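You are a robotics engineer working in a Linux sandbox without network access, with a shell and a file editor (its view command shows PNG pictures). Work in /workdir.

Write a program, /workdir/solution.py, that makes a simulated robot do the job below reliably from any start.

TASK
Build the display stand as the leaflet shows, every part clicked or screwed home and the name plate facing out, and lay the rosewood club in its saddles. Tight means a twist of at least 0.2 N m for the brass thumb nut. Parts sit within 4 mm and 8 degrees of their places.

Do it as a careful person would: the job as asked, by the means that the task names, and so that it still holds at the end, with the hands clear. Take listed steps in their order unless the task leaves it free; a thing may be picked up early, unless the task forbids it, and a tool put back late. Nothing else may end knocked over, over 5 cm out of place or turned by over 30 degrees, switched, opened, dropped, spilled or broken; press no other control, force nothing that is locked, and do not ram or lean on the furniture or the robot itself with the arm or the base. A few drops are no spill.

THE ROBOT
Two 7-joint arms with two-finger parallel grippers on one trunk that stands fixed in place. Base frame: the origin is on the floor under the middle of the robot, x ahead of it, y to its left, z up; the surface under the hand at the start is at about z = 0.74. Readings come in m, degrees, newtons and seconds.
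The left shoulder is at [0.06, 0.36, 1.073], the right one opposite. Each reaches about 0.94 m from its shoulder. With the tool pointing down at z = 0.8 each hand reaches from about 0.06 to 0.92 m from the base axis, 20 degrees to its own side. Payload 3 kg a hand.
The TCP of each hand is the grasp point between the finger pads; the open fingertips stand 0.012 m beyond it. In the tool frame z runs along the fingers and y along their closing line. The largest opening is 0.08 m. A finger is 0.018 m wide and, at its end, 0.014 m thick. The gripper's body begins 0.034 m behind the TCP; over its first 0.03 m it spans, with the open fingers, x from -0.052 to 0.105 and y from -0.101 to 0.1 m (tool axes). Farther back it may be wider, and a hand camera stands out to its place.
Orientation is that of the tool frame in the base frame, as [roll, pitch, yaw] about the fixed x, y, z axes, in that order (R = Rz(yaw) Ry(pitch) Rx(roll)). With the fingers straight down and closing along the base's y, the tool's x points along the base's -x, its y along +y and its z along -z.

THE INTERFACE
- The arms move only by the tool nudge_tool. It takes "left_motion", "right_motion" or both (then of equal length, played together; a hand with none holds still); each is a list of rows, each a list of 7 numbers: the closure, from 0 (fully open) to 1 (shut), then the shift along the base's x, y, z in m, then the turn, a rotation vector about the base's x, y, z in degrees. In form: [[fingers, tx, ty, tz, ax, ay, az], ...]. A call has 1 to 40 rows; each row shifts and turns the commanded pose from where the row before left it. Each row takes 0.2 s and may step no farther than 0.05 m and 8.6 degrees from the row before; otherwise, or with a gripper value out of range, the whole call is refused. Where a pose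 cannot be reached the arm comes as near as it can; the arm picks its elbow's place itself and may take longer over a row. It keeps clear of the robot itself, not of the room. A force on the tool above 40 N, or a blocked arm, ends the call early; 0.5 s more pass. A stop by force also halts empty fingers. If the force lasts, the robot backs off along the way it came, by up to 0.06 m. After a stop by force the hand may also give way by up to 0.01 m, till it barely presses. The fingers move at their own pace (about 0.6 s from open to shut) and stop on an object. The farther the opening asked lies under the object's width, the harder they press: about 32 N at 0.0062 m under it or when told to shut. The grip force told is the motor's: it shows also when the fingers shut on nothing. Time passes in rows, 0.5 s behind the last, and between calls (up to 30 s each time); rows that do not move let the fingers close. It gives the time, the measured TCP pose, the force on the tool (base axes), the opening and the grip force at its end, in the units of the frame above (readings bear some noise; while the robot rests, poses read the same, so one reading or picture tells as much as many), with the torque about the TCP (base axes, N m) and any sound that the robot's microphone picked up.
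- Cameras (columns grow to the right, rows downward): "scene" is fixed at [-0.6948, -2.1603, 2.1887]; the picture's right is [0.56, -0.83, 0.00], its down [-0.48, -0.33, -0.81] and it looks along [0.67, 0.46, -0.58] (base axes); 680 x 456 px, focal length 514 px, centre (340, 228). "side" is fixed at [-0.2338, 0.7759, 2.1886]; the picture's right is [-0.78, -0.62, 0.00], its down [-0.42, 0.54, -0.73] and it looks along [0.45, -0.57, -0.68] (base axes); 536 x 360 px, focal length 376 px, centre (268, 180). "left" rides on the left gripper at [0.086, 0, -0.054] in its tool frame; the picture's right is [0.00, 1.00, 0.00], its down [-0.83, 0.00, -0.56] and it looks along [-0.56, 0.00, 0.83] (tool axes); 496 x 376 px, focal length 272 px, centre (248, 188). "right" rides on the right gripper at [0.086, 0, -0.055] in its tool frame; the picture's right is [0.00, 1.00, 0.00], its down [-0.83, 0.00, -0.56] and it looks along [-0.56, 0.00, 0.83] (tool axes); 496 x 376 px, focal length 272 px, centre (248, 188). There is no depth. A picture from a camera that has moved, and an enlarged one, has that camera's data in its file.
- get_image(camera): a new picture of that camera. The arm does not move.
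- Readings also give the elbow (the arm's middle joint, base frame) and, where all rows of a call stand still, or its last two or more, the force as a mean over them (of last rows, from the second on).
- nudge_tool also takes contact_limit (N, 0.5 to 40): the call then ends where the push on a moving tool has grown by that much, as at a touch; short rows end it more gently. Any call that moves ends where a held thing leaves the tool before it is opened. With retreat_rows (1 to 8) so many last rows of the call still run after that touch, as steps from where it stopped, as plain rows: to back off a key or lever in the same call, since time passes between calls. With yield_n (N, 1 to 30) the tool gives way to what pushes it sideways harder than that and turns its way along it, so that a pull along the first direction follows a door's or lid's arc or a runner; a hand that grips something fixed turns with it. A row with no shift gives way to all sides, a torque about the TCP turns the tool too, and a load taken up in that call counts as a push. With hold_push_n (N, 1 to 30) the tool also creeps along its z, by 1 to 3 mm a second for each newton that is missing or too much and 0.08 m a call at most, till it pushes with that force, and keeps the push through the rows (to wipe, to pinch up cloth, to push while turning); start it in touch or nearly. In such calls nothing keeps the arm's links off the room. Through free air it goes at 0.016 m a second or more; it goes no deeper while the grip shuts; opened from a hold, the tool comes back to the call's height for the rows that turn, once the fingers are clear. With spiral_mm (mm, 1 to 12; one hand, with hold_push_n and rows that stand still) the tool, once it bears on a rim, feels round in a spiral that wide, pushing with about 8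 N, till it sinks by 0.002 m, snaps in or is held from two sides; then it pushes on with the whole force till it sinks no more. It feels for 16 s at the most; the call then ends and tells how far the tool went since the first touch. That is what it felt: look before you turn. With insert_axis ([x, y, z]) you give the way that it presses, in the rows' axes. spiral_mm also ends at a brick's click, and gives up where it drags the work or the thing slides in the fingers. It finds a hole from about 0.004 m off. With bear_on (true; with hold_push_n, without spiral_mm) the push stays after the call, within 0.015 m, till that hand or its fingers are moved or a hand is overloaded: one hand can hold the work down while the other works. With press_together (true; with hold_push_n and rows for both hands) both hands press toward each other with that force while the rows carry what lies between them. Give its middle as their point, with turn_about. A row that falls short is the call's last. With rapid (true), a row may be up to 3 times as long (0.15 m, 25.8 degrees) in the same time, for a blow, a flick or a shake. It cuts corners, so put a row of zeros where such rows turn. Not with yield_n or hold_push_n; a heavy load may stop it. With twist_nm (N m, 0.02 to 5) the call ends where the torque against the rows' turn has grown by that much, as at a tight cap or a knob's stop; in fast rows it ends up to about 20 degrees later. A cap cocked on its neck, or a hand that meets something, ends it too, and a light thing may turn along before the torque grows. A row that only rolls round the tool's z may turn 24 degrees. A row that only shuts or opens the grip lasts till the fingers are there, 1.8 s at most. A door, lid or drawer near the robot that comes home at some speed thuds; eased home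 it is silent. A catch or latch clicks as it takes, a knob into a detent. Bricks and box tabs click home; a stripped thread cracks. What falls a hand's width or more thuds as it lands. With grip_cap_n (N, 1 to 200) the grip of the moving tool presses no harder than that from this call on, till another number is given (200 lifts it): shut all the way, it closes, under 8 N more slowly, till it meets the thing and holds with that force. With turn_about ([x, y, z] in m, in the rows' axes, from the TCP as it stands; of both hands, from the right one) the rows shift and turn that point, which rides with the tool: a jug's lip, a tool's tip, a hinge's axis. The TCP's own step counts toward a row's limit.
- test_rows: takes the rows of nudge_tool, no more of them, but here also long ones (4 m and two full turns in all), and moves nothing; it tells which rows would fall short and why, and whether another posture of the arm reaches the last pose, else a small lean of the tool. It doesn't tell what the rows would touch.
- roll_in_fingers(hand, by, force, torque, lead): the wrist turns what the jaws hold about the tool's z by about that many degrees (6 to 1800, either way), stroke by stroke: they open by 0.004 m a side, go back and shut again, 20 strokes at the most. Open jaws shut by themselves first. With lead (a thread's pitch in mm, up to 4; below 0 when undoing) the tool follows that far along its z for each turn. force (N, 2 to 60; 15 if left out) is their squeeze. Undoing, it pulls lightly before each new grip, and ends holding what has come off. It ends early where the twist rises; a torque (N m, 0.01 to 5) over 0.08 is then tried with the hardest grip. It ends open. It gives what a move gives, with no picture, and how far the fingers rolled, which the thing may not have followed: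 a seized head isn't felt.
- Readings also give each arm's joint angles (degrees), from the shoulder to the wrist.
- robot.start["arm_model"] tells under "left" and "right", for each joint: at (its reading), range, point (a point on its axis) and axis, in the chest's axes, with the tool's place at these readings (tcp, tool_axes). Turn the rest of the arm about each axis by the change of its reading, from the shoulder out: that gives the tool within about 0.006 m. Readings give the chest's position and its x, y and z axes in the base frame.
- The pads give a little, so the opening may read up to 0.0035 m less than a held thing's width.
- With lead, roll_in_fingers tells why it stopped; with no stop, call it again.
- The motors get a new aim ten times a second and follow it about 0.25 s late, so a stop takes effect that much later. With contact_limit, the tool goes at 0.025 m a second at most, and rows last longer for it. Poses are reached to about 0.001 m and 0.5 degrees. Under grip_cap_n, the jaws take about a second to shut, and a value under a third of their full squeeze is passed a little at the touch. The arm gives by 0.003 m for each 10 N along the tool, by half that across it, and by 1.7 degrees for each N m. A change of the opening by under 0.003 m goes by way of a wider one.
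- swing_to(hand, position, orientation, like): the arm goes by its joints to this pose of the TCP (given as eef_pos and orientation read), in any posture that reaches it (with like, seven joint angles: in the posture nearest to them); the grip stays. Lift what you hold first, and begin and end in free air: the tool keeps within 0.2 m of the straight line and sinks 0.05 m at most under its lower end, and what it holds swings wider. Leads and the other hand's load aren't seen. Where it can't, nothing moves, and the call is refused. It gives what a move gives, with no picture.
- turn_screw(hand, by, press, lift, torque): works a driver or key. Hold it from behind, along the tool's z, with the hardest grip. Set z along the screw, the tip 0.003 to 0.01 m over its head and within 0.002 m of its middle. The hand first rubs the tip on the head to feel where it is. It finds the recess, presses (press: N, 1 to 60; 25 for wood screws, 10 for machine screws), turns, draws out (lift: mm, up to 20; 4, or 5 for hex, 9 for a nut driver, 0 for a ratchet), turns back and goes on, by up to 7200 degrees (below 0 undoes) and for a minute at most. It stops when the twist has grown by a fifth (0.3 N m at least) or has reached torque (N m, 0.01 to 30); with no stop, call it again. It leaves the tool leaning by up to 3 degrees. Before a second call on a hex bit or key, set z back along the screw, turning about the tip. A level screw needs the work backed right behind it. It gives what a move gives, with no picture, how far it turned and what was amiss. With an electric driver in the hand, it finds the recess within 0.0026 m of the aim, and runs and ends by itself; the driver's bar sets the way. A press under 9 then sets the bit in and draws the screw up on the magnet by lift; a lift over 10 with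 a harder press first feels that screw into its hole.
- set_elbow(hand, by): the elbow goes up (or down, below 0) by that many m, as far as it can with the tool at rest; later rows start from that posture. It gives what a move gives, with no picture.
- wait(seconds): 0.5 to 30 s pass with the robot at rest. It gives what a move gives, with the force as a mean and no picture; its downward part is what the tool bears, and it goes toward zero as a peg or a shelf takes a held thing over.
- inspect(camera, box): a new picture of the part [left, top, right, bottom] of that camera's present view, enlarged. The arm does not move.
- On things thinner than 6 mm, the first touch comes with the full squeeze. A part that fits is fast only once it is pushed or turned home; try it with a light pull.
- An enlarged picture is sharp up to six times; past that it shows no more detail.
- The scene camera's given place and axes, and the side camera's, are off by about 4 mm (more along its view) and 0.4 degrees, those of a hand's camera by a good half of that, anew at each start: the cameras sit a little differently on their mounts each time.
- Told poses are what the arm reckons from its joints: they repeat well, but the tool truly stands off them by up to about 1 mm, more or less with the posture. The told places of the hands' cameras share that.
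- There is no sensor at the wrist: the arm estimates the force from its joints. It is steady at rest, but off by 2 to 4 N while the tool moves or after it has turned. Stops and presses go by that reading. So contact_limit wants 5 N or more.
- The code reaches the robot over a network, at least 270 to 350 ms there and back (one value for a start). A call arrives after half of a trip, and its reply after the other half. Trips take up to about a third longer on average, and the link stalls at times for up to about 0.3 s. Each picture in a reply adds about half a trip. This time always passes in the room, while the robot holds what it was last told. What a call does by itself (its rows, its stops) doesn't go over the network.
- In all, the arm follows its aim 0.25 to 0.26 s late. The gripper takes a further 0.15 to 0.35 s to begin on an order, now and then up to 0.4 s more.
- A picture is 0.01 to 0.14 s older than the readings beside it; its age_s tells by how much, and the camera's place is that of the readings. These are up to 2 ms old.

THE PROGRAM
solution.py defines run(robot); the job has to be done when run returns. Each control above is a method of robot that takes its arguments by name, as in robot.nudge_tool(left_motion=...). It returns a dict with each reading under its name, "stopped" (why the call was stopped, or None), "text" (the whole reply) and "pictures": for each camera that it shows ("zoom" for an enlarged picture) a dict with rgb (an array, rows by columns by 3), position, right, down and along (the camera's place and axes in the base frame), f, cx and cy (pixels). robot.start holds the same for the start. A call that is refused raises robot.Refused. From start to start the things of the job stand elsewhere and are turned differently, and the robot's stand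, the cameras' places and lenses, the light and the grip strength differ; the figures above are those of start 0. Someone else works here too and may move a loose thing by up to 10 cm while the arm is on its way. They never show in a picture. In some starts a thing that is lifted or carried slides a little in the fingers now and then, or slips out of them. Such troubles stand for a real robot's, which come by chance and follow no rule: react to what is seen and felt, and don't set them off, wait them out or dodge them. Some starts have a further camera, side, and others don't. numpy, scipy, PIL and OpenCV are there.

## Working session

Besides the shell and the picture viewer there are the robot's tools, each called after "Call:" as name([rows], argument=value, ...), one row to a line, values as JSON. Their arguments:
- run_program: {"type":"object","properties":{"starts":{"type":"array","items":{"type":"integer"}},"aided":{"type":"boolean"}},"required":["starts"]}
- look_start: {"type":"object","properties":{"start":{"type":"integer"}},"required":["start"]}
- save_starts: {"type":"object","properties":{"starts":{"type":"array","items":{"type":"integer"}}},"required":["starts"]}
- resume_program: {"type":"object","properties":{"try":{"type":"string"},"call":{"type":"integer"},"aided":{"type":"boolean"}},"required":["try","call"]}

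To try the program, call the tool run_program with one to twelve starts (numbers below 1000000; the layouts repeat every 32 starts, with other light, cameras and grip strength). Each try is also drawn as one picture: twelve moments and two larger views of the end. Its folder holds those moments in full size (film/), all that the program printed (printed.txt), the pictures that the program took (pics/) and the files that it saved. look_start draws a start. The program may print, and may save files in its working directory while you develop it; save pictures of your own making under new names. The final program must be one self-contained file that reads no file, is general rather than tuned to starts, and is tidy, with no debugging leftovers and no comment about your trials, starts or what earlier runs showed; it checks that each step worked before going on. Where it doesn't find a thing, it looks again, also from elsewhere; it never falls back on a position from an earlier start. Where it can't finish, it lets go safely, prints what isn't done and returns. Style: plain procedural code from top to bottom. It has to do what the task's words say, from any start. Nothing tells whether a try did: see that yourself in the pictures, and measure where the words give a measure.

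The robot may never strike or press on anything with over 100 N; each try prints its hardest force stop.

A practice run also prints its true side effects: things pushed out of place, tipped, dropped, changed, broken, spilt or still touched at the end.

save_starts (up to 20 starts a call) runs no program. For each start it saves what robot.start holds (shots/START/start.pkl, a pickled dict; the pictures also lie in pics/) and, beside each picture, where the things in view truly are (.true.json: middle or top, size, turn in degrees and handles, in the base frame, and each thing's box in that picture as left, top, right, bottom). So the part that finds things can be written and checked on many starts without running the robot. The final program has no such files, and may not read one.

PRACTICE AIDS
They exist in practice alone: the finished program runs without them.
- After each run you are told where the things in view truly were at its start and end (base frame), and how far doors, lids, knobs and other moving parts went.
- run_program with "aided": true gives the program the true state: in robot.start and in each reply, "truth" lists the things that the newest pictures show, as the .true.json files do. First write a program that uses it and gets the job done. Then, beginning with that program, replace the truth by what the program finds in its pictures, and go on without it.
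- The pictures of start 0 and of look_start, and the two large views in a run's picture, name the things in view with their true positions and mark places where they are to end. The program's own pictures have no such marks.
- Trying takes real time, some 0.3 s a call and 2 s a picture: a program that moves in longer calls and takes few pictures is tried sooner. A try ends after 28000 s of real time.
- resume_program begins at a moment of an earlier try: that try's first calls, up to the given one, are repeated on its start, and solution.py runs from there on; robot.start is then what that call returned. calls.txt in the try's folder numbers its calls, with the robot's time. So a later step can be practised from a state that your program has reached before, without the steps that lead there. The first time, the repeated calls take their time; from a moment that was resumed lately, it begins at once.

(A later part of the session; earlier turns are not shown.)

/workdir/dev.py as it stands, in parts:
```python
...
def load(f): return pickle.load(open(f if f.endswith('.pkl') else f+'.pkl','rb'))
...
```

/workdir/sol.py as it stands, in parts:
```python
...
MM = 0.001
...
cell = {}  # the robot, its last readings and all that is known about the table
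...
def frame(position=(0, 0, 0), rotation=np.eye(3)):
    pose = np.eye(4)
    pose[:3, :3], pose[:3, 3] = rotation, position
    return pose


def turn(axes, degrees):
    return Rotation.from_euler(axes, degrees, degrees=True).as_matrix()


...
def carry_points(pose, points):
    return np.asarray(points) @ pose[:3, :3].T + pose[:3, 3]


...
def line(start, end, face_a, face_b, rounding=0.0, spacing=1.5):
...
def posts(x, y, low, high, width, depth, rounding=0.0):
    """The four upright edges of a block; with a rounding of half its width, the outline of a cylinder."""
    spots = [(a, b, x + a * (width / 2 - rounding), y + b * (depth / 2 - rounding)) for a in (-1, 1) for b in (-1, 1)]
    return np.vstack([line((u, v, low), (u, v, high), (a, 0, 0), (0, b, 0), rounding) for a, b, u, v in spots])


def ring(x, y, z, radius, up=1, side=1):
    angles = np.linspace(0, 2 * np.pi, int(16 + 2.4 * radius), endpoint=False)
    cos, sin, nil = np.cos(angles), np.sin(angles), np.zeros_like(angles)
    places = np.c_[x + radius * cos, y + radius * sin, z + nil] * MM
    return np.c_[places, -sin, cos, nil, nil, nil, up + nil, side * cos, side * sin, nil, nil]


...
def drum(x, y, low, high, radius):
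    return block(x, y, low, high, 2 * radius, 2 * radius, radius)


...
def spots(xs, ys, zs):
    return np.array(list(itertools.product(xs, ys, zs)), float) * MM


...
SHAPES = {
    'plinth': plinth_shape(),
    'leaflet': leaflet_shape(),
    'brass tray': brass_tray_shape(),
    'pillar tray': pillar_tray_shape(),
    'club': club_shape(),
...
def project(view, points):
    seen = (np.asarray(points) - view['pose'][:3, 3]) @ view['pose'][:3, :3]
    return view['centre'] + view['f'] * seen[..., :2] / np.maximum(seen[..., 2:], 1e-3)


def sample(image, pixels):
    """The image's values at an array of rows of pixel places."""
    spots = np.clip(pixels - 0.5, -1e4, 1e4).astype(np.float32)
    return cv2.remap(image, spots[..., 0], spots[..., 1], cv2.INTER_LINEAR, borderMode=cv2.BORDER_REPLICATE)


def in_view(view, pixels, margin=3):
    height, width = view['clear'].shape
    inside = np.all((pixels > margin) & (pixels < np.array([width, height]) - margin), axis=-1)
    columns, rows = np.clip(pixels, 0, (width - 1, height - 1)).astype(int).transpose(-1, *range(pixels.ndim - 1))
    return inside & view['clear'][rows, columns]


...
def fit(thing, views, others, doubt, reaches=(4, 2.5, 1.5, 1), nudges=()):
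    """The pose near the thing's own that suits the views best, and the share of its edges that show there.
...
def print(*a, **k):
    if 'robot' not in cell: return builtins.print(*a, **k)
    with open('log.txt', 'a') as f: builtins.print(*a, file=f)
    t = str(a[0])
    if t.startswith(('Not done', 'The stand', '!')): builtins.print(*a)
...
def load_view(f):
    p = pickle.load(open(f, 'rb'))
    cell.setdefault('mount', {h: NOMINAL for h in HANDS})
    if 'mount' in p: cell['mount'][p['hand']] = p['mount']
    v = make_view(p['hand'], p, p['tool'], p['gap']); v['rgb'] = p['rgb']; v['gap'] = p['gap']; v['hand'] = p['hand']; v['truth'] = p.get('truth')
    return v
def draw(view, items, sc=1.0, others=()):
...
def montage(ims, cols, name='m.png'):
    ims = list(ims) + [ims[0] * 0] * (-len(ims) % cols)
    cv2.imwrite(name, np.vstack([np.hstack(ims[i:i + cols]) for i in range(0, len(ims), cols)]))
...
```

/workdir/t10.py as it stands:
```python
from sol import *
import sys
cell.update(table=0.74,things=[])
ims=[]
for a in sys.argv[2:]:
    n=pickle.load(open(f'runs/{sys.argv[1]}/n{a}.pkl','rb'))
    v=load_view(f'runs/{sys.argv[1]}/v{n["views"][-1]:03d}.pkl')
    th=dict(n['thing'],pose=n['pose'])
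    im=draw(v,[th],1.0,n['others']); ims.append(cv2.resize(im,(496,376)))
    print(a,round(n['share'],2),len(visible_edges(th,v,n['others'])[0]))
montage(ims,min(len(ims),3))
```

View /workdir/m.png

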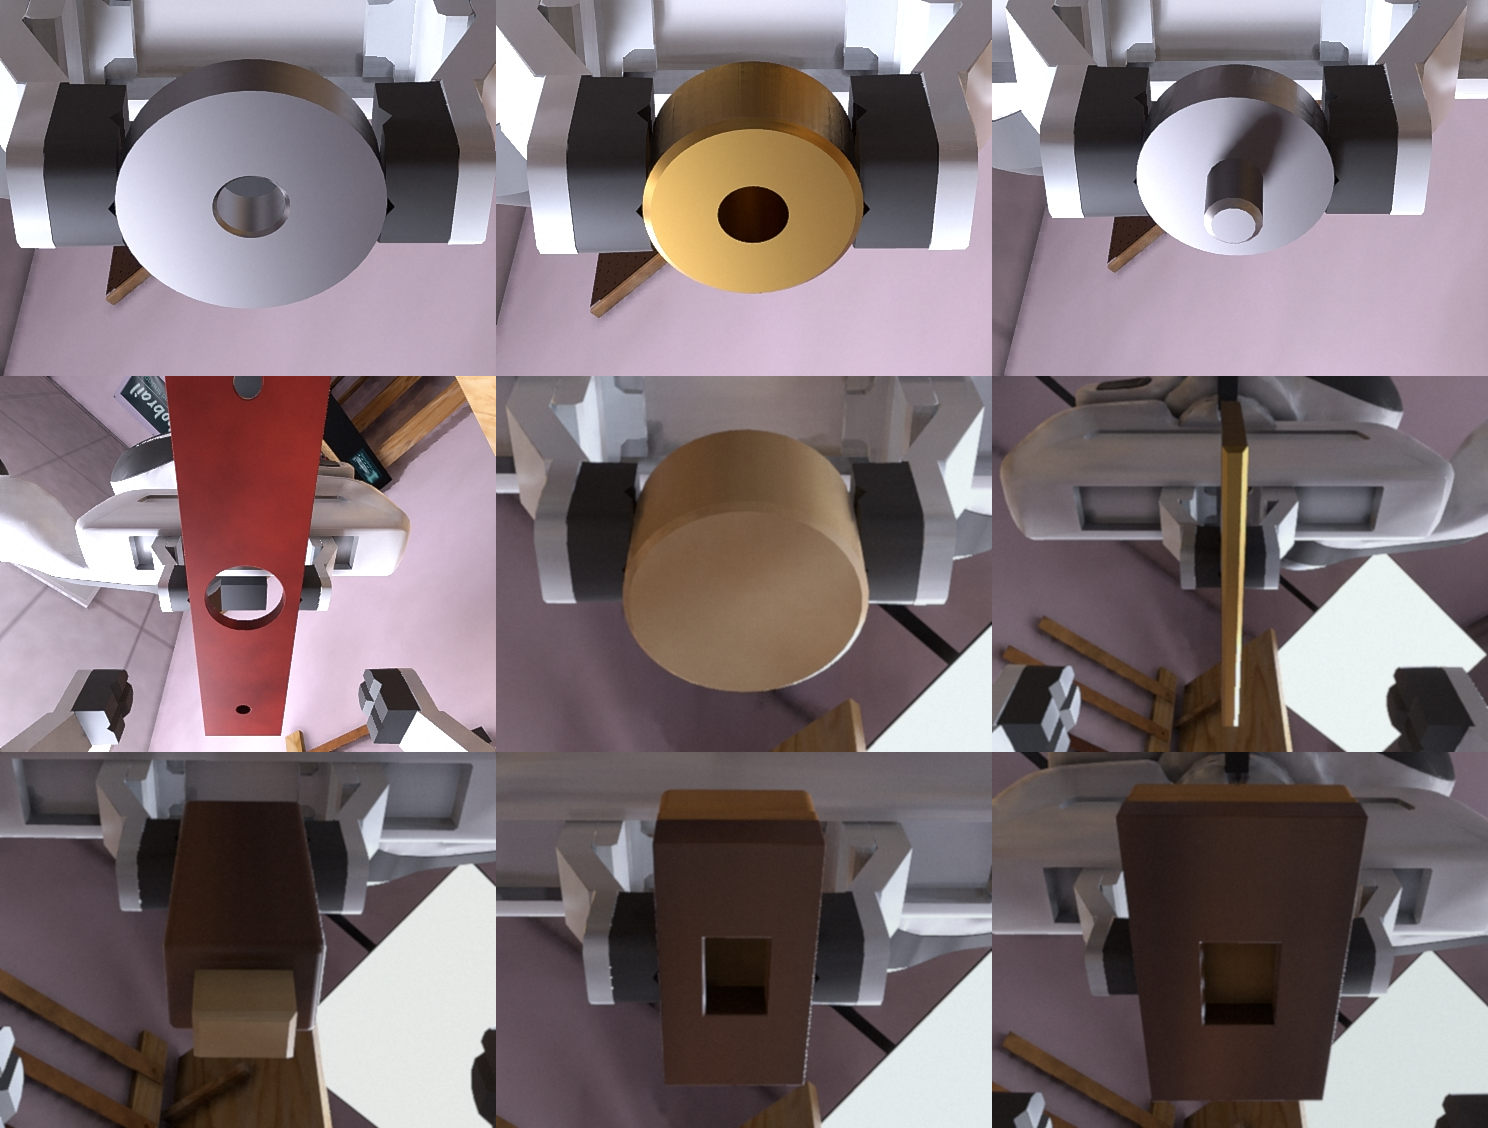

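```bash
cd /workdir && cat x_nut.py; ls runs; cat t.py; cat t6.py
```

```text
def run(robot):
    cell.update(robot=Spy(robot), reading=robot.start, things=[], closure={'left': 0.5, 'right': 0.5})
    h = min(HANDS, key=lambda h: tool(h)[2, 3]); VERBOSE[0] = 0
    def st(tag, r, pic=False):
        t = ''
        if pic:
            T = robot.get_image(camera=h)['truth']
            t = [(x['name'][:1], x['centre'], x['yaw']) for x in T if x['name'] == 'walnut plinth' or ('nut' in x['name'] and np.hypot(*(np.array(x['centre'][:2]) - tool(h)[:2, 3])) < 0.02)]
        print(tag, (tool(h)[:3, 3] * 1e3).round(1), 'yaw', reading(h, 'orientation')[2], 'F', reading(h, 'ft_force'), 'T', reading(h, 'wrist_torque')[2], reading(h, 'grasp_force'), (r['stopped'] or '')[:16], [l for l in r['text'].split('\n') if 'heard' in l], t)
    def roll(by, dz=0, step=20, **o):
        n = int(np.ceil(abs(by) / step))
        return nudge(h, [[cell['closure'][h], 0, 0, dz / n, 0, 0, -by / n]] * n, **o)
    cell['shoulder'] = {hand: np.array(robot.start['chest position']) + (0.06, 0.36 * SIDE[hand], 0) for hand in HANDS}
    p0 = tool(h)
    for lim in (10, 15, 20, 25, 30, 36):
        set_gap(h, 0.036); move(h, shifted(p0, 0.004 * UP), pace=0.004); set_gap(h, 0); st('  at', cell['reading'])
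        st(f'push {lim}', nudge(h, [[1, 0, 0, -0.002, 0, 0, 0]] * 5, contact_limit=lim))
    set_gap(h, 0.036); move(h, shifted(p0, 0.005 * UP), pace=0.004); set_gap(h, 0)
    for k in range(10): st('step', nudge(h, [[1, 0, 0, -0.001, 0, 0, 0]] + still_rows(h, 3)))
    set_gap(h, 0.036)
003_start0
004_start0
005_start0
006_start31
007_start31
008_start31
009_start31
010_start31
011_start32
011_start33
011_start34
011_start35
011_start36
011_start37
011_start38
011_start39
011_start40
011_start41
011_start42
011_start43
012_start36
012_start41
012_start50
012_start62
013_start64
013_start65
013_start66
013_start67
013_start69
013_start70
013_start71
013_start72
013_start73
013_start74
013_start75
013_start76
014_start71
015_start72
016_start72
017_start72
018_start72
019_start66
020_start66
from sol import *
import sys
def survey_views(s):
    R=f'runs/011_start{s}/'; views=[]
    cell['mount']={h:NOMINAL for h in HANDS}
    for h in HANDS:
        m,share=corrected_mount(NOMINAL,[load_view(R+f'f{h}{k}.pkl') for k in(-1,0,1)]); cell['mount'][h]=m
        d=inverse(NOMINAL)@m
        if share<0.9: print(s,h,'CAL',round(share,2),(d[:3,3]*1e3).round(2))
        views+=[load_view(R+f'{h}{k}.pkl') for k in range(9)]
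    T={}
    for l in [pickle.load(open(R+'T.pkl','rb'))]+[v['truth'] for v in views]:
        for t in truth_things(l): T[t['kind'],*t['pose'][:2,3].round(2)]=t
    return views,list(T.values())
if __name__=='__main__':
  for s in range(32,44):
    views,T=survey_views(s)
    t0=time.time()
    chart=make_chart(views,(0.22,-0.75),(1.0,0.75),0.002)
    line_=f'{s} '
    for kind in ('washer','nut','token','concho','slim pillar','stout pillar','small saddle','large saddle'):
        per=SHAPES[kind]['period']
        rests=[frame(rotation=turn('z',a)) for a in(range(0,per,12) if per else [0])]
        C=candidates(chart,kind,rests,(0.74,0.744),12)
        tr=[t for t in T if t['kind']==kind]
        hit=[i for i,(p,sc) in enumerate(C) if any(apart(p,t['pose'])<0.008 for t in tr)]
        miss=[sc for i,(p,sc) in enumerate(C) if i not in hit]
        line_+=f"{kind[:7]} {hit}/{len(tr)} {' '.join('%.2f'%C[i][1] for i in hit)} v {miss[0]:.2f} | "
    print(line_,round(time.time()-t0,1),flush=True)
    if s==33: break
from sol import *
import sys,json,glob
def layout(s):
    T={}
    for f in glob.glob(f'shots/{s}/pics/*.true.json'):
        j=json.load(open(f)); j=j if isinstance(j,list) else j['things']
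        for t in truth_things(j): T[t['kind'],*t['pose'][:2,3].round(3)]=t
    T=list(T.values()); P=[t for t in T if t['kind']=='plinth'][0]['pose']
    if not any(t['kind']=='leaflet' for t in T): T.append(make_thing('leaflet',frame((P[0,3]+0.246,P[1,3],0.74),turn('z',-90))))
    return T
def merge(stand,part,foot):
    m=stand['model']; e=part['model']['edges'].copy(); so=part['model']['solids'].copy(); e[:,:3]+=np.array(foot)*MM; so[:,:3]+=np.array(foot)*MM
    stand['model']=shape([m['edges'],e],np.vstack([m['solids'],so]),m['stuff'],m['marks'],360,floors=(24,))
if __name__=='__main__':
  cell.update(table=0.74,refused=[],shoulder={h:np.array((0.06,0.36*SIDE[h],1.073)) for h in HANDS})
  for s in range(int(sys.argv[1]),int(sys.argv[2])):
    T=cell['things']=layout(s); t0=time.time()
    stand=[t for t in T if t['kind']=='plinth'][0]; c=[t for t in T if t['kind']=='club'][0]['pose'][:2,3]
    cell['table top']=np.array([[c+(a,b)] for a,b in((-.095,-.63),(.69,-.63),(.69,.63),(-.095,.63))],np.float32)
    out=f'{s} n{len(T)} x{stand["pose"][0,3]:.2f} '
    for kind,foot,depth in STEPS:
        if not any(t['kind']==kind for t in T): continue
        for a in range(4):
            parts=[t for t in T if t['kind']==kind]
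            p=choose_plan(parts,stand['pose']@frame(np.array(foot)*MM))
            if p is None: out+=f'**{kind} NONE({[len(stances(q,q["pose"])) for q in parts]},{len(stances(parts[0],stand["pose"]@frame(np.array(foot)*MM))) if parts else 0})** '; part=parts[0] if parts else None; break
            part=p['part']; pitch=tool_angles('left',p['grip']['pose'])[1]
            if not p['final'] or p['cost']>0.5 or (kind=='nut' and abs(pitch)>1): out+=f"{kind[:7].replace(' ','')}{'' if p['final'] else '>'}{p['hand'][0].upper()}{pitch:.0f}:{p['cost']:.2f} "
            if p['final']: break
            part['pose']=p['target']
        if part: T[:]=others_than(part); merge(stand,part,foot)
    print(out,round(time.time()-t0),flush=True)
```

```bash
cd /workdir && grep -n "washer" runs/013_start75/log.txt | head -40; sed -n 1,3p runs/013_start75/calls.txt
```

```text
12:    washer [ 839.6 -195.3  740.2] -0.0 (0.74, 0.92)
16:    washer [ 655.4 -282.4  744.2] -0.0 (0.82, 0.84)
35:STEP washer (85, 12, 8) 151.9
37:      look washer v32 share 0.60 rating 0.60 moved [-0.2  0.5  0. ] [-0.  0. -0.]
38:      look washer v33 share 0.62 rating 0.62 moved [ 0.1 -0.5  0.1] [-0. -0. -0.]
39:      held washer v34 share 0.76 rating 0.76 moved [0.1 0.4 0.4] [ 0.6 -0.2  0. ]
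41:      held washer v36 share 0.87 rating 0.87 moved [-0.1 -0.1  0.1] [-0.2 -0.2 -0. ]
47:        truth silver washer [0.687, 0.046, 0.776] yaw -147.0 tilt 0
49:      seated washer v38 share 0.77 rating 0.77 moved [ 0.5 -0.   0.6] [-0.1 -0.2  0. ]
50:STEP washer (-85, 12, 8) 196.4
52:      look washer v39 share 0.75 rating 0.75 moved [-0.5 -0.5  0. ] [ 0. -0. -0.]
53:      look washer v40 share 0.76 rating 0.76 moved [-0.3  0.  -0.2] [-0.  0. -0.]
54:      held washer v41 share 0.93 rating 0.93 moved [0.2 0.4 0.1] [-0.1 -0.2  0. ]
57:        truth silver washer [0.431, 0.116, 0.744] yaw 46.0 tilt 0
58:      look washer v42 share 0.82 rating 0.82 moved [ 0.6  1.5 -0.1] [ 0. -0. -0.]
59:      look washer v43 share 0.81 rating 0.81 moved [ 0.3 -0.1 -0.2] [ 0. -0.  0.]
60:      held washer v44 share 0.41 rating 0.41 moved [ 1.7 -0.1 -0. ] [ 0.1  0.  -0. ]
62:      held washer v46 share 0.38 rating 0.38 moved [-0.3 -0.3  0.3] [-0.2 -0.3 -0. ]
67:      held washer v48 share 0.36 rating 0.36 moved [0.9 0.  0.5] [ 0.1 -0.1  0. ]
73:      held washer v50 share 0.31 rating 0.31 moved [ 0.2 -0.1  0.4] [0.  0.1 0. ]
78:      held washer v51 share 0.34 rating 0.34 moved [0.6 0.1 0.5] [ 0.1 -0.2  0. ]
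80:      held washer v52 share 0.38 rating 0.38 moved [-1.7 -0.1 -0.5] [ 0. -0.  0.]
82:      held washer v53 share 0.36 rating 0.36 moved [-0.   0.   0.1] [ 0.1 -0.2 -0. ]
84:      held washer v54 share 0.38 rating 0.38 moved [ 0.2 -0.  -0.1] [-0.  -0.1  0. ]
86:      held washer v55 share 0.37 rating 0.37 moved [-0.   0.2  0.2] [ 0.1 -0.2 -0. ]
88:      held washer v56 share 0.33 rating 0.33 moved [-0.2 -0.1  0.2] [ 0.  -0.3 -0. ]
90:      held washer v57 share 0.33 rating 0.33 moved [-0.   0.   0.2] [-0.1 -0.2  0. ]
92:      held washer v58 share 0.32 rating 0.32 moved [-0.2  0.   0.2] [ 0.  -0.3 -0. ]
94:      held washer v59 share 0.36 rating 0.36 moved [-0.1 -0.1  0.2] [-0.  -0.3 -0. ]
96:      held washer v60 share 0.37 rating 0.37 moved [0.  0.2 0.1] [-0.  -0.2 -0. ]
98:      held washer v61 share 0.34 rating 0.34 moved [-0.  -0.1  0.1] [ 0.1 -0.4  0. ]
100:      held washer v62 share 0.33 rating 0.33 moved [-0.2  0.1  0. ] [-0.1 -0.  -0. ]
102:      held washer v63 share 0.33 rating 0.33 moved [ 0.  -0.1  0.1] [-0.  -0.3 -0. ]
105:      look washer v64 share 0.20 rating -0.09 moved [-0.3  2.4  0. ] [-0.  0.  0.]
106:! look_for washer [0.4309 0.3385 0.8443] [(array([0.4325, 0.3409, 0.7392]), (0.87, 0.91))]
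108:      look washer v70 share 0.80 rating 0.80 moved [-1.3 -0.7 -0.1] [0. 0. 0.]
109:      look washer v71 share 0.80 rating 0.80 moved [-0.6 -0.1 -0.3] [ 0.  0. -0.]
110:      held washer v72 share 0.32 rating 0.32 moved [2.5 0.2 0.5] [-0.1  0.1 -0. ]
112:      held washer v74 share 0.32 rating 0.32 moved [-0.3 -0.1  0.3] [ 0.1 -0.   0. ]
117:      held washer v76 share 0.31 rating 0.31 moved [ 0.  -0.1  0.5] [-0.  -0.4  0. ]
1 2.5 s nudge_tool
2 4.5 s swing_to
3 8.0 s nudge_tool
```

```bash
cd /workdir && sed -n 50,78p runs/013_start75/log.txt | cut -c1-260; python t10.py 013_start75 043_look 044_held 046_held 048_held 072_held 036_held
```

```text
STEP washer (-85, 12, 8) 196.4
  plan right stage 0.46 [ 0.8396 -0.1953  0.7402] [15. 10. -0.] [0.431  0.115  0.7402] [90. 10.  0.] [ 25.4  56.8  10.8  72.3 -11.6  52.1 -46.5]
      look washer v39 share 0.75 rating 0.75 moved [-0.5 -0.5  0. ] [ 0. -0. -0.]
      look washer v40 share 0.76 rating 0.76 moved [-0.3  0.  -0.2] [-0.  0. -0.]
      held washer v41 share 0.93 rating 0.93 moved [0.2 0.4 0.1] [-0.1 -0.2  0. ]
    #110 225.7 nudge r contac=6 [431.2 116.1 754.4] F [ 0.6 -1.3 -1. ] gap 34.0 | stopped in row 6 (right hand): TOUCH
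  plan left final 0.0 [0.4313 0.1161 0.7402] [-75.  -0.   0.] [0.7033 0.2145 0.7723] [-50.  -0.  -0.] [-48.  -25.2   9.4 152.2   4.8  53.1 -42.5]
        truth silver washer [0.431, 0.116, 0.744] yaw 46.0 tilt 0
      look washer v42 share 0.82 rating 0.82 moved [ 0.6  1.5 -0.1] [ 0. -0. -0.]
      look washer v43 share 0.81 rating 0.81 moved [ 0.3 -0.1 -0.2] [ 0. -0.  0.]
      held washer v44 share 0.41 rating 0.41 moved [ 1.7 -0.1 -0. ] [ 0.1  0.  -0. ]
      stand plinth v44 share 0.61 rating 0.61 moved [ 0.2 -1.2 -0.9] [-0.  -0.2  0.2]
      held washer v46 share 0.38 rating 0.38 moved [-0.3 -0.3  0.3] [-0.2 -0.3 -0. ]
      stand plinth v46 share 0.56 rating 0.56 moved [ 0.4 -0.  -0.1] [-0.1  0.1  0.1]
    #129 262.5 nudge l contac=6 [700.7 214.9 789.8] F [ 0.  -0.4  2.2] gap 33.8 | stopped in row 10 (left hand): TOUCH
    lowered 6.3 [ 0.  -0.4  6.3]
    #130 269.2 nudge l hold_p=8 spiral=3 insert=[ 0  0 -1] [698.6 216.8 789. ] F [ 0.3 -0.5  1.1] gap 33.8 | the left tool went since the first touch: [-0.0029, 0.0016, -0.0007] stopped in row 3 (left hand): it sank and bears again, or is held from two sides
      held washer v48 share 0.36 rating 0.36 moved [0.9 0.  0.5] [ 0.1 -0.1  0. ]
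      stand plinth v48 share 0.58 rating 0.58 moved [-0.8 -2.   0.3] [ 0.  -0.   0.5]
    #135 276.2 nudge l contac=6 [697.8 216.8 788.9] F [1.4 0.2 2.3] gap 33.8 | stopped in row 10 (left hand): TOUCH
    lowered 5.6 [ 0.3 -0.4  5.6]
    #136 283.0 nudge l hold_p=8 spiral=3 insert=[ 0  0 -1] [698.1 216.6 788.1] F [1.2 1.  1. ] gap 33.8 | the left tool went since the first touch: [0.0, 0.0001, -0.0007] stopped in row 3 (left hand): it sank and bears again, or is held from two sides
        truth walnut plinth [0.68, 0.132, 0.764] yaw -95.0 tilt 0
      held washer v50 share 0.31 rating 0.31 moved [ 0.2 -0.1  0.4] [0.  0.1 0. ]
      stand plinth v50 share 0.59 rating 0.59 moved [ 0.3 -0.9 -0.2] [-0.1 -0.1  0.1]
    #141 290.1 nudge l contac=6 [697.2 217.  788.2] F [0.5 0.6 0.3] gap 33.8 | stopped in row 10 (left hand): TOUCH
    lowered 5.7 [ 0.7 -0.1  5.7]
    #142 296.5 nudge l hold_p=8 spiral=3 insert=[ 0  0 -1] [698.2 216.5 787.6] F [-0.9 -1.6  0.9] gap 33.8 | the left tool went since the first touch: [0.0008, -0.0003, -0.0006] stopped in row 3 (left hand): it sank and bears again, or is held from two sides
      held washer v51 share 0.34 rating 0.34 moved [0.6 0.1 0.5] [ 0.1 -0.2  0. ]
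043_look 0.81 120
044_held 0.41 90
046_held 0.38 89
048_held 0.36 86
072_held 0.32 87
036_held 0.87 89
```

View /workdir/m.png

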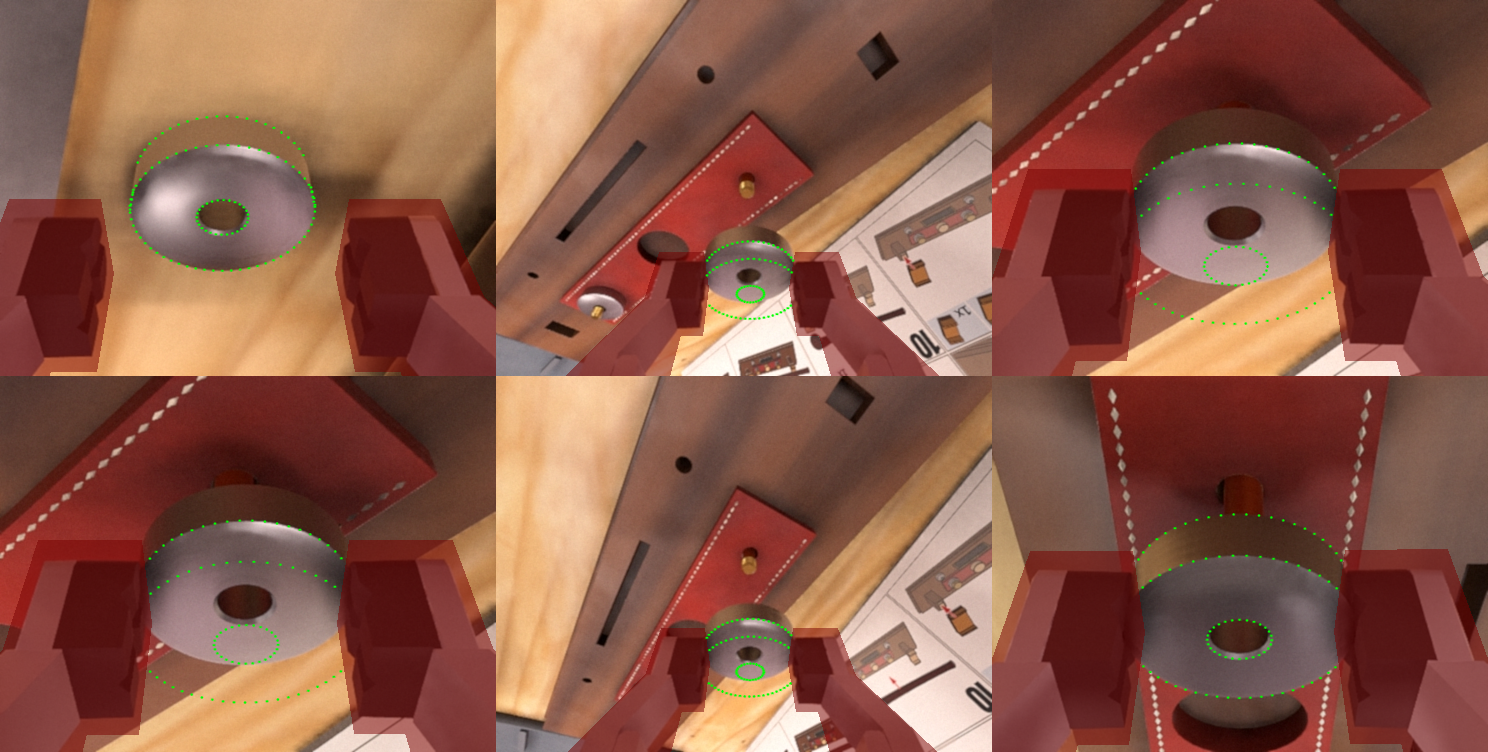

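```bash
cd /workdir && for r in runs/012_* runs/013_*; do echo $r $(grep " held " $r/log.txt | awk '{for(i=1;i<=NF;i++) if($i=="share"){ if($(i+1)<0.6) printf "%s/%s:%s ", $2,$(i-1),$(i+1)}}' | cut -c1-420); done; grep -h "SLIPPED" -B3 -A3 runs/01[23]_*/log.txt | cut -c1-220 | head -50
```

```text
runs/012_start36
runs/012_start41
runs/012_start50
runs/012_start62
runs/013_start64
runs/013_start65 concho/v88:0.54
runs/013_start66 concho/v76:0.49 concho/v78:0.57 club/v118:0.00 club/v120:0.00
runs/013_start67 concho/v79:0.55 slim/v95:0.58
runs/013_start69
runs/013_start70 washer/v41:0.56
runs/013_start71
runs/013_start72 concho/v97:0.59 slim/v102:0.57
runs/013_start73 concho/v87:0.58
runs/013_start74 concho/v82:0.57
runs/013_start75 washer/v44:0.41 washer/v46:0.38 washer/v48:0.36 washer/v50:0.31 washer/v51:0.34 washer/v52:0.38 washer/v53:0.36 washer/v54:0.38 washer/v55:0.37 washer/v56:0.33 washer/v57:0.33 washer/v58:0.32 washer/v59:0.36 washer/v60:0.37 washer/v61:0.34 washer/v62:0.33 washer/v63:0.33 washer/v72:0.32 washer/v74:0.32 washer/v76:0.31
runs/013_start76
    #275 1017.6 nudge r  [ 414.2 -394.2  765. ] F [-1.3 -0.4  1.3] gap 26.5 | head pan, tilt: [-3.3, 48.1]
    #276 1019.2 nudge r  [ 413.9 -393.9  789.3] F [ 0.  -0.1 -1. ] gap 26.5 | head pan, tilt: [-3.3, 48.1]
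    #277 1021.4 nudge r  [ 491.8 -297.1  854.4] F [-0.2  0.7 -0.7] gap 0.0 | head pan, tilt: [-3.3, 48.1] heard: thud, thud stopped in row 7 (right hand): the held thing left the tool
! SLIPPED concho [ 0.4918 -0.2971  0.8544] 0.0
    #278 1024.6 nudge r  [ 419.  -322.   970.6] F [-3.2 -0.8 -1.5] gap 0.0 | head pan, tilt: [-3.3, 48.1]
        truth silver concho [0.055, -0.083, 0.153] yaw -140.0 tilt 161
    #280 1027.8 nudge r  [420.  -99.8 971. ] F [-2.1 -0.6 -1.5] gap 0.0 | head pan, tilt: [-3.3, 48.1]
--
      look nut v56 share 0.89 rating 0.89 moved [-0.5  0.4  0. ] [ 0. -0. -0.]
      look nut v57 share 0.81 rating 0.81 moved [ 0.8 -0.   0.1] [ 0. -0.  0.]
    #168 517.0 nudge r  [ 704.  -160.5  853.8] F [-2.6 -0.9 -2.2] gap 0.0 | stopped in row 8 (right hand): the held thing left the tool
! SLIPPED nut [ 0.704  -0.1605  0.8538] 0.0
        truth brass thumb nut [0.853, -0.118, 0.748] yaw 3.0 tilt 0
! look_for nut [ 0.704  -0.1605  0.8538] [(array([ 0.8523, -0.1176,  0.7406]), (0.63, 0.85))]
  plan right stage 1.2 [ 0.8523 -0.1176  0.7402] [150. -30.  -0.] [0.479  0.106  0.7402] [ 90. -30.  -0.] [10.8 47.3 15.2 62.7 -9.6 75.9 24.2]
--
    #154 535.5 roll_ r hand= by=1800 force=20 torque=0.3 lead=1.5 [ 801.7 -106.1  795.5] F [-0.5  0.5 -1.9] gap 40.5 | fingers rolled: 900.0 strokes: 6
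    #155 602.8 roll_ r hand= by=1800 force=20 torque=0.3 lead=1.5 [ 801.1 -107.4  795.4] F [ 0.   0.6 -0.8] gap 41.4 | fingers rolled: 900.0 strokes: 6
    #156 667.4 roll_ r hand= by=1800 force=20 torque=0.3 lead=1.5 [ 798.3 -107.6  796.6] F [ 0.2  0.9 -0.9] gap 41.4 | fingers rolled: 900.0 strokes: 6
! SLIPPED nut [ 0.5191 -0.1585  0.8513] 0.0
        truth walnut plinth [0.781, -0.024, 0.764] yaw -87.0 tilt 0
        truth red leather panel [0.794, -0.023, 0.768] yaw 93.0 tilt 0
        truth silver washer [0.788, 0.061, 0.776] yaw 115.0 tilt 0
--
      look nut v86 share 0.87 rating 0.87 moved [-1.2 -0.2  0.1] [-0. -0. -0.]
      look nut v87 share 0.86 rating 0.86 moved [-0.3  0.5  0. ] [-0. -0. -0.]
    #272 814.1 nudge l  [549.4 181.5 854.8] F [-1.4  1.6 -2.7] gap 0.0 | stopped in row 13 (left hand): the held thing left the tool
! SLIPPED nut [0.5494 0.1815 0.8548] 0.0
        truth brass thumb nut [0.531, 0.403, 0.753] yaw 97.0 tilt 90
! look_for nut [0.5494 0.1815 0.8548] []
! look_for nut [0.5494 0.1815 0.8548] [(array([0.5317, 0.4029, 0.7415]), (0.35, 0.55))]grep: runs/012_start36/log.txt: No such file or directory
grep: runs/012_start41/log.txt: No such file or directory
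grep: runs/012_start50/log.txt: No such file or directory
grep: runs/012_start62/log.txt: No such file or directory
```

```bash
cd /workdir && grep -n "concho" runs/013_start66/log.txt | cut -c1-150 | head -12; grep -n "look token\|look plate\|seated plate\|held plate" runs/013_start70/log.txt runs/013_start66/log.txt| head; cat > t12.py <<'E'
from sol import *
cell.update(table=0.74,things=[])
ims=[]
for n in (42,35,67):
    v=load_view(f'runs/020_start66/v{n:03d}.pkl'); p=pickle.load(open(f'runs/020_start66/u{n:03d}.pkl','rb'))
    p['pose'],s=fit(p,[v],[],(3,3,3,2,2,2)); print(s)
    ims.append(draw(v,[p]))
for a in ('074_look','075_look','076_held'):
    n=pickle.load(open(f'runs/013_start66/n{a}.pkl','rb'))
    v=load_view(f'runs/013_start66/v{n["views"][-1]:03d}.pkl')
    ims.append(cv2.resize(draw(v,[dict(n['thing'],pose=n['pose'])],1.0,n['others']),(496,376)))
montage([cv2.resize(i,(496,376)) for i in ims],3)
E
ls runs/013_start66/n07*; python t12.py
```

```text
12:    concho [380.5  35.2 739.8] -0.0 (0.71, 0.94)
13:    concho [ 464.8 -372.   739.8] -0.0 (0.62, 0.93)
129:STEP concho (110, -42, -10) 793.8
131:      look concho v74 share 0.74 rating 0.74 moved [0.8 0.2 0. ] [-0. -0. -0.]
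132:      look concho v75 share 0.66 rating 0.66 moved [0.4 0.6 0.2] [-0. -0.  0.]
133:      held concho v76 share 0.49 rating 0.49 moved [ 0.3  0.3 -0.3] [-0.2 -0.1 -0. ]
135:      held concho v78 share 0.57 rating 0.57 moved [-0.2 -0.3  0.4] [ 0.  -0.3 -0. ]
142:        truth silver concho [0.548, 0.028, 0.768] yaw 57.0 tilt 0
144:      seated concho v80 share 0.51 rating 0.51 moved [0.2 0.1 0.5] [ 0.1  1.3 -0. ]
145:STEP concho (-110, -42, -10) 840.0
147:      look concho v81 share 0.61 rating 0.61 moved [ 0.7 -0.3  0.1] [-0.  0.  0.]
148:      look concho v82 share 0.56 rating 0.56 moved [-0.2 -0.7  0.2] [-0.  0.  0.]
runs/013_start70/log.txt:116:      look token v73 share 0.34 rating 0.34 moved [-0.2  0.6 -0. ] [ 0. -0.  0.]
runs/013_start70/log.txt:119:      look token v79 share 0.45 rating 0.45 moved [0.2 0.  0. ] [-0. -0.  0.]
runs/013_start70/log.txt:122:      look token v85 share 0.36 rating 0.36 moved [ 0.4  0.3 -0. ] [ 0. -0. -0.]
runs/013_start70/log.txt:125:      look token v91 share 0.32 rating 0.32 moved [ 0.2 -0.2  0. ] [ 0.  0. -0.]
runs/013_start70/log.txt:128:      look token v97 share 0.33 rating 0.33 moved [0.7 0.3 0. ] [ 0.  0. -0.]
runs/013_start70/log.txt:131:      look token v103 share 0.34 rating 0.34 moved [ 0.2  0.6 -0. ] [ 0. -0. -0.]
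runs/013_start70/log.txt:134:      look token v109 share 0.34 rating 0.34 moved [0.1 0.3 0. ] [ 0.  0. -0.]
runs/013_start70/log.txt:137:      look token v115 share 0.33 rating 0.33 moved [-0.1  0.  -0. ] [ 0. -0. -0.]
runs/013_start70/log.txt:140:      look token v121 share 0.34 rating 0.34 moved [0.3 0.  0. ] [ 0. -0. -0.]
runs/013_start70/log.txt:143:      look token v127 share 0.28 rating 0.28 moved [0.8 0.1 0. ] [-0.  0. -0.]
runs/013_start66/n071_held.pkl
runs/013_start66/n071_stand.pkl
runs/013_start66/n072_stand.pkl
runs/013_start66/n073_seated.pkl
runs/013_start66/n074_look.pkl
runs/013_start66/n075_look.pkl
runs/013_start66/n076_held.pkl
runs/013_start66/n076_stand.pkl
runs/013_start66/n078_held.pkl
runs/013_start66/n078_stand.pkl
runs/013_start66/n079_stand.pkl
0.7978146845448061
0.8579285456950584
0.7325174683957665
```

View /workdir/m.png

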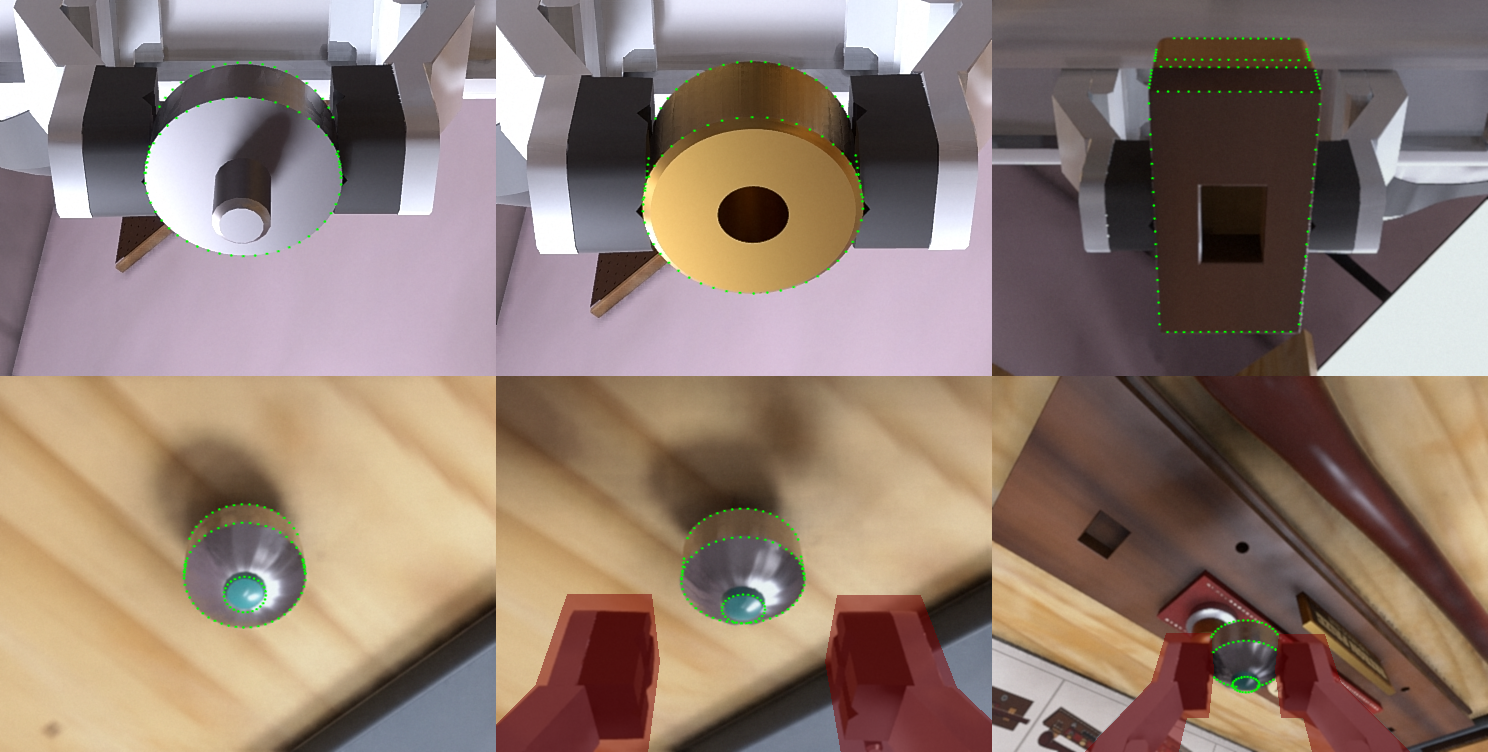

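```bash
cd /workdir && cat > t13.py <<'E'
from sol import *
import glob,sys
cell.update(table=0.74,things=[])
def cases(kind,under,limit=14):
    C=[]
    for f in sorted(glob.glob('runs/013_start6[4-7]/n*_look.pkl')+glob.glob('runs/013_start7[2-4]/n*_look.pkl')):
        n=pickle.load(open(f,'rb'))
        if n['thing']['kind']==kind and n['share']>0.45 and abs(n['pose'][2,3]-0.74)<0.002:
            p=n['pose'].copy(); p[2,3]=0.74
            C.append((load_view(f.rsplit('/',1)[0]+f'/v{n["views"][-1]:03d}.pkl'),p,(4,4,0.01,0.01,0.01,0.01)))
    C=C[::max(1,len(C)//limit)]
    for n in under*3:
        C.append((load_view(f'runs/020_start66/v{n:03d}.pkl'),pickle.load(open(f'runs/020_start66/u{n:03d}.pkl','rb'))['pose'],(3,3,3,1,1,0.01)))
    return C
def tune(kind,under,make,p):
    C=cases(kind,under); print(kind,len(C))
    def score(p):
        m=dict(SHAPES[kind],**make(**p)); m['edges']=np.vstack(m['edges'])
        return np.mean([fit(dict(model=m,pose=P),[v],[],d,(3,1.5,1))[1] for v,P,d in C])
    best=score(p); print(best)
    for step in (1,0.5,0.25):
        for _ in range(2):
            for k in p:
                for s in (step,-step):
                    while True:
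                        q=dict(p,**{k:p[k]+s}); sc=score(q)
                        if sc>best+0.001: best,p=sc,q
                        else: break
    print(best,p,flush=True)
tune('concho',[41,42],lambda lo,hi,R,zs,rs,rp,rf:dict(edges=[ring(0,0,hi,R),ring(0,0,lo,R,-1),posts(0,0,lo,hi,2*R,2*R,R),ring(0,0,zs,rs),posts(0,0,1,lo-1,2*rp,2*rp,rp),ring(0,0,0,rf,-1),ring(0,0,1,rp,-1)],
   solids=np.array([drum(0,0,1,lo,rp),drum(0,0,lo,hi,R),drum(0,0,hi,hi+3,10),drum(0,0,hi,zs,rs)])),dict(lo=10,hi=18.5,R=14,zs=25,rs=4.65,rp=4,rf=3))
tune('nut',[34,35],lambda lo,hi,R,rf,rh:dict(edges=[ring(0,0,hi,R),ring(0,0,lo,R,-1),posts(0,0,lo,hi,2*R,2*R,R),ring(0,0,0,rf,-1,0),ring(0,0,0,rh,-1,0)],
   solids=np.array([drum(0,0,lo,hi,R-.2),drum(0,0,hi,16,6)])),dict(lo=0.75,hi=13,R=13.5,rf=12.5,rh=4.3))
tune('washer',[27,28],lambda hi,R,zh,rh,rl:dict(edges=[ring(0,0,hi,R),ring(0,0,0,R,-1),posts(0,0,0,hi,2*R,2*R,R),ring(0,0,zh,rh,1,0),ring(0,0,0,rl,-1,0)]),dict(hi=8,R=18,zh=9,rh=5,rl=5))
E
time python t13.py; python t10.py 013_start70 073_look 079_look 091_look
```

```text
concho 20
0.7639912038869955
0.8326350326675787 {'lo': 10, 'hi': 18.75, 'R': 14, 'zs': 24, 'rs': 4.65, 'rp': 4, 'rf': 3}
nut 20
0.7951463521291483
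0.8590705351302022 {'lo': 0.25, 'hi': 13.25, 'R': 13.5, 'rf': 13.5, 'rh': 4.05}
washer 32
0.8132276068205649
0.8132276068205649 {'hi': 8, 'R': 18, 'zh': 9, 'rh': 5, 'rl': 5}
073_look 0.34 115
079_look 0.45 115
091_look 0.32 115
real	0m29.087s
user	0m28.383s
sys	0m0.472s
```

View /workdir/m.png

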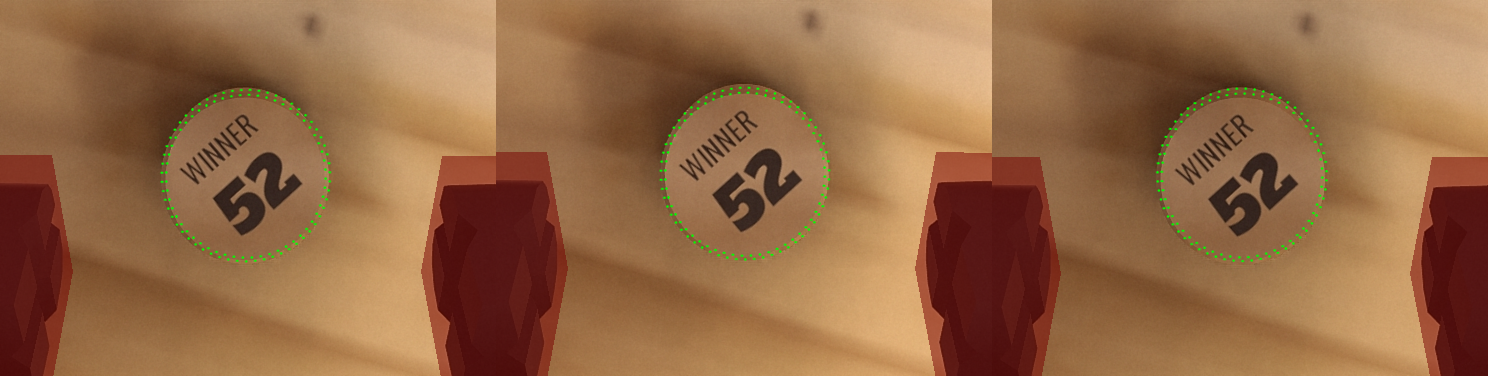

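```bash
cd /workdir && cat > t14.py <<'E'
from sol import *
import glob
cell.update(table=0.74,things=[])
ims=[];ims2=[]
for R in sorted(glob.glob('runs/013_start*')):
    for f in sorted(glob.glob(R+'/n*_look.pkl')):
        n=pickle.load(open(f,'rb'))
        if n['thing']['kind']=='token':
            v=load_view(R+f'/v{n["views"][-1]:03d}.pkl')
            T=[t for t in (v['truth'] or []) if 'token' in t['name']]
            if not T: continue
            P=frame(n['pose'][:3,3],turn('z',T[0]['yaw']))
            g=np.stack(np.meshgrid(np.arange(-18,18,0.2),np.arange(18,-18,-0.2),[22]),-1)[:,:,0]*MM
            ims.append(sample(v['rgb'],project(v,carry_points(P,g)))[:,:,::-1]); break
print(len(ims))
ims=ims[:8]
m=np.mean([i/np.median(i[60:120,20:160],axis=(0,1))*170 for i in ims],0).clip(0,255).astype(np.uint8)
m=cv2.resize(m,(720,720),interpolation=cv2.INTER_CUBIC)
for k in range(-16,17,2):
    c=(0,0,255) if k%10==0 else (255,200,0)
    cv2.line(m,(360+k*20,0),(360+k*20,720),c,1); cv2.line(m,(0,360+k*20),(720,360+k*20),c,1)
ims+=[ims[0]*0]*(8-len(ims))
side=np.vstack([np.hstack(ims[i:i+2]) for i in range(0,8,2)])
# plate
best=[]
for R in sorted(glob.glob('runs/013_start6[67]')):
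    for f in sorted(glob.glob(R+'/n*_stand.pkl'))[-40:]:
        n=pickle.load(open(f,'rb'))
        if len(n['thing']['model']['solids'])<12: continue
        P=n['pose']@frame(np.array((0,-44,-12))*MM)
        v=load_view(R+f'/v{n["views"][-1]:03d}.pkl'); ray=v['pose'][:3,3]-P[:3,3]
        face=carry_points(P,spots((-55,55),(-3,),(12,40)))
        if in_view(v,project(v,face)).all(): best.append((-ray@P[:3,1]/(ray@ray)*v['f'],v,P))
best.sort(key=lambda b:-b[0]); print([round(b[0]) for b in best])
out=[]
for _,v,P in best[:2]:
    g=np.stack(np.meshgrid(np.arange(-60,60,1/9),[-3],np.arange(42,10,-1/9)),-1)[0].transpose(1,0,2)*MM
    im=np.ascontiguousarray(sample(v['rgb'],project(v,carry_points(P,g)))[:,:,::-1])
    for k in range(-60,61,10): cv2.line(im,(540+9*k,0),(540+9*k,20),(0,0,255),1)
    for k in range(10,43,5): cv2.line(im,(0,9*(42-k)),(60,9*(42-k)),(0,0,255),1)
    out.append(im)
cv2.imwrite('m.png',np.vstack([np.hstack([m,side])]+[o[:,:1080] for o in out]))
E
python t14.py
```

```text
9
[277, 277, 275, 23, 5, 1, -147, -147]
```

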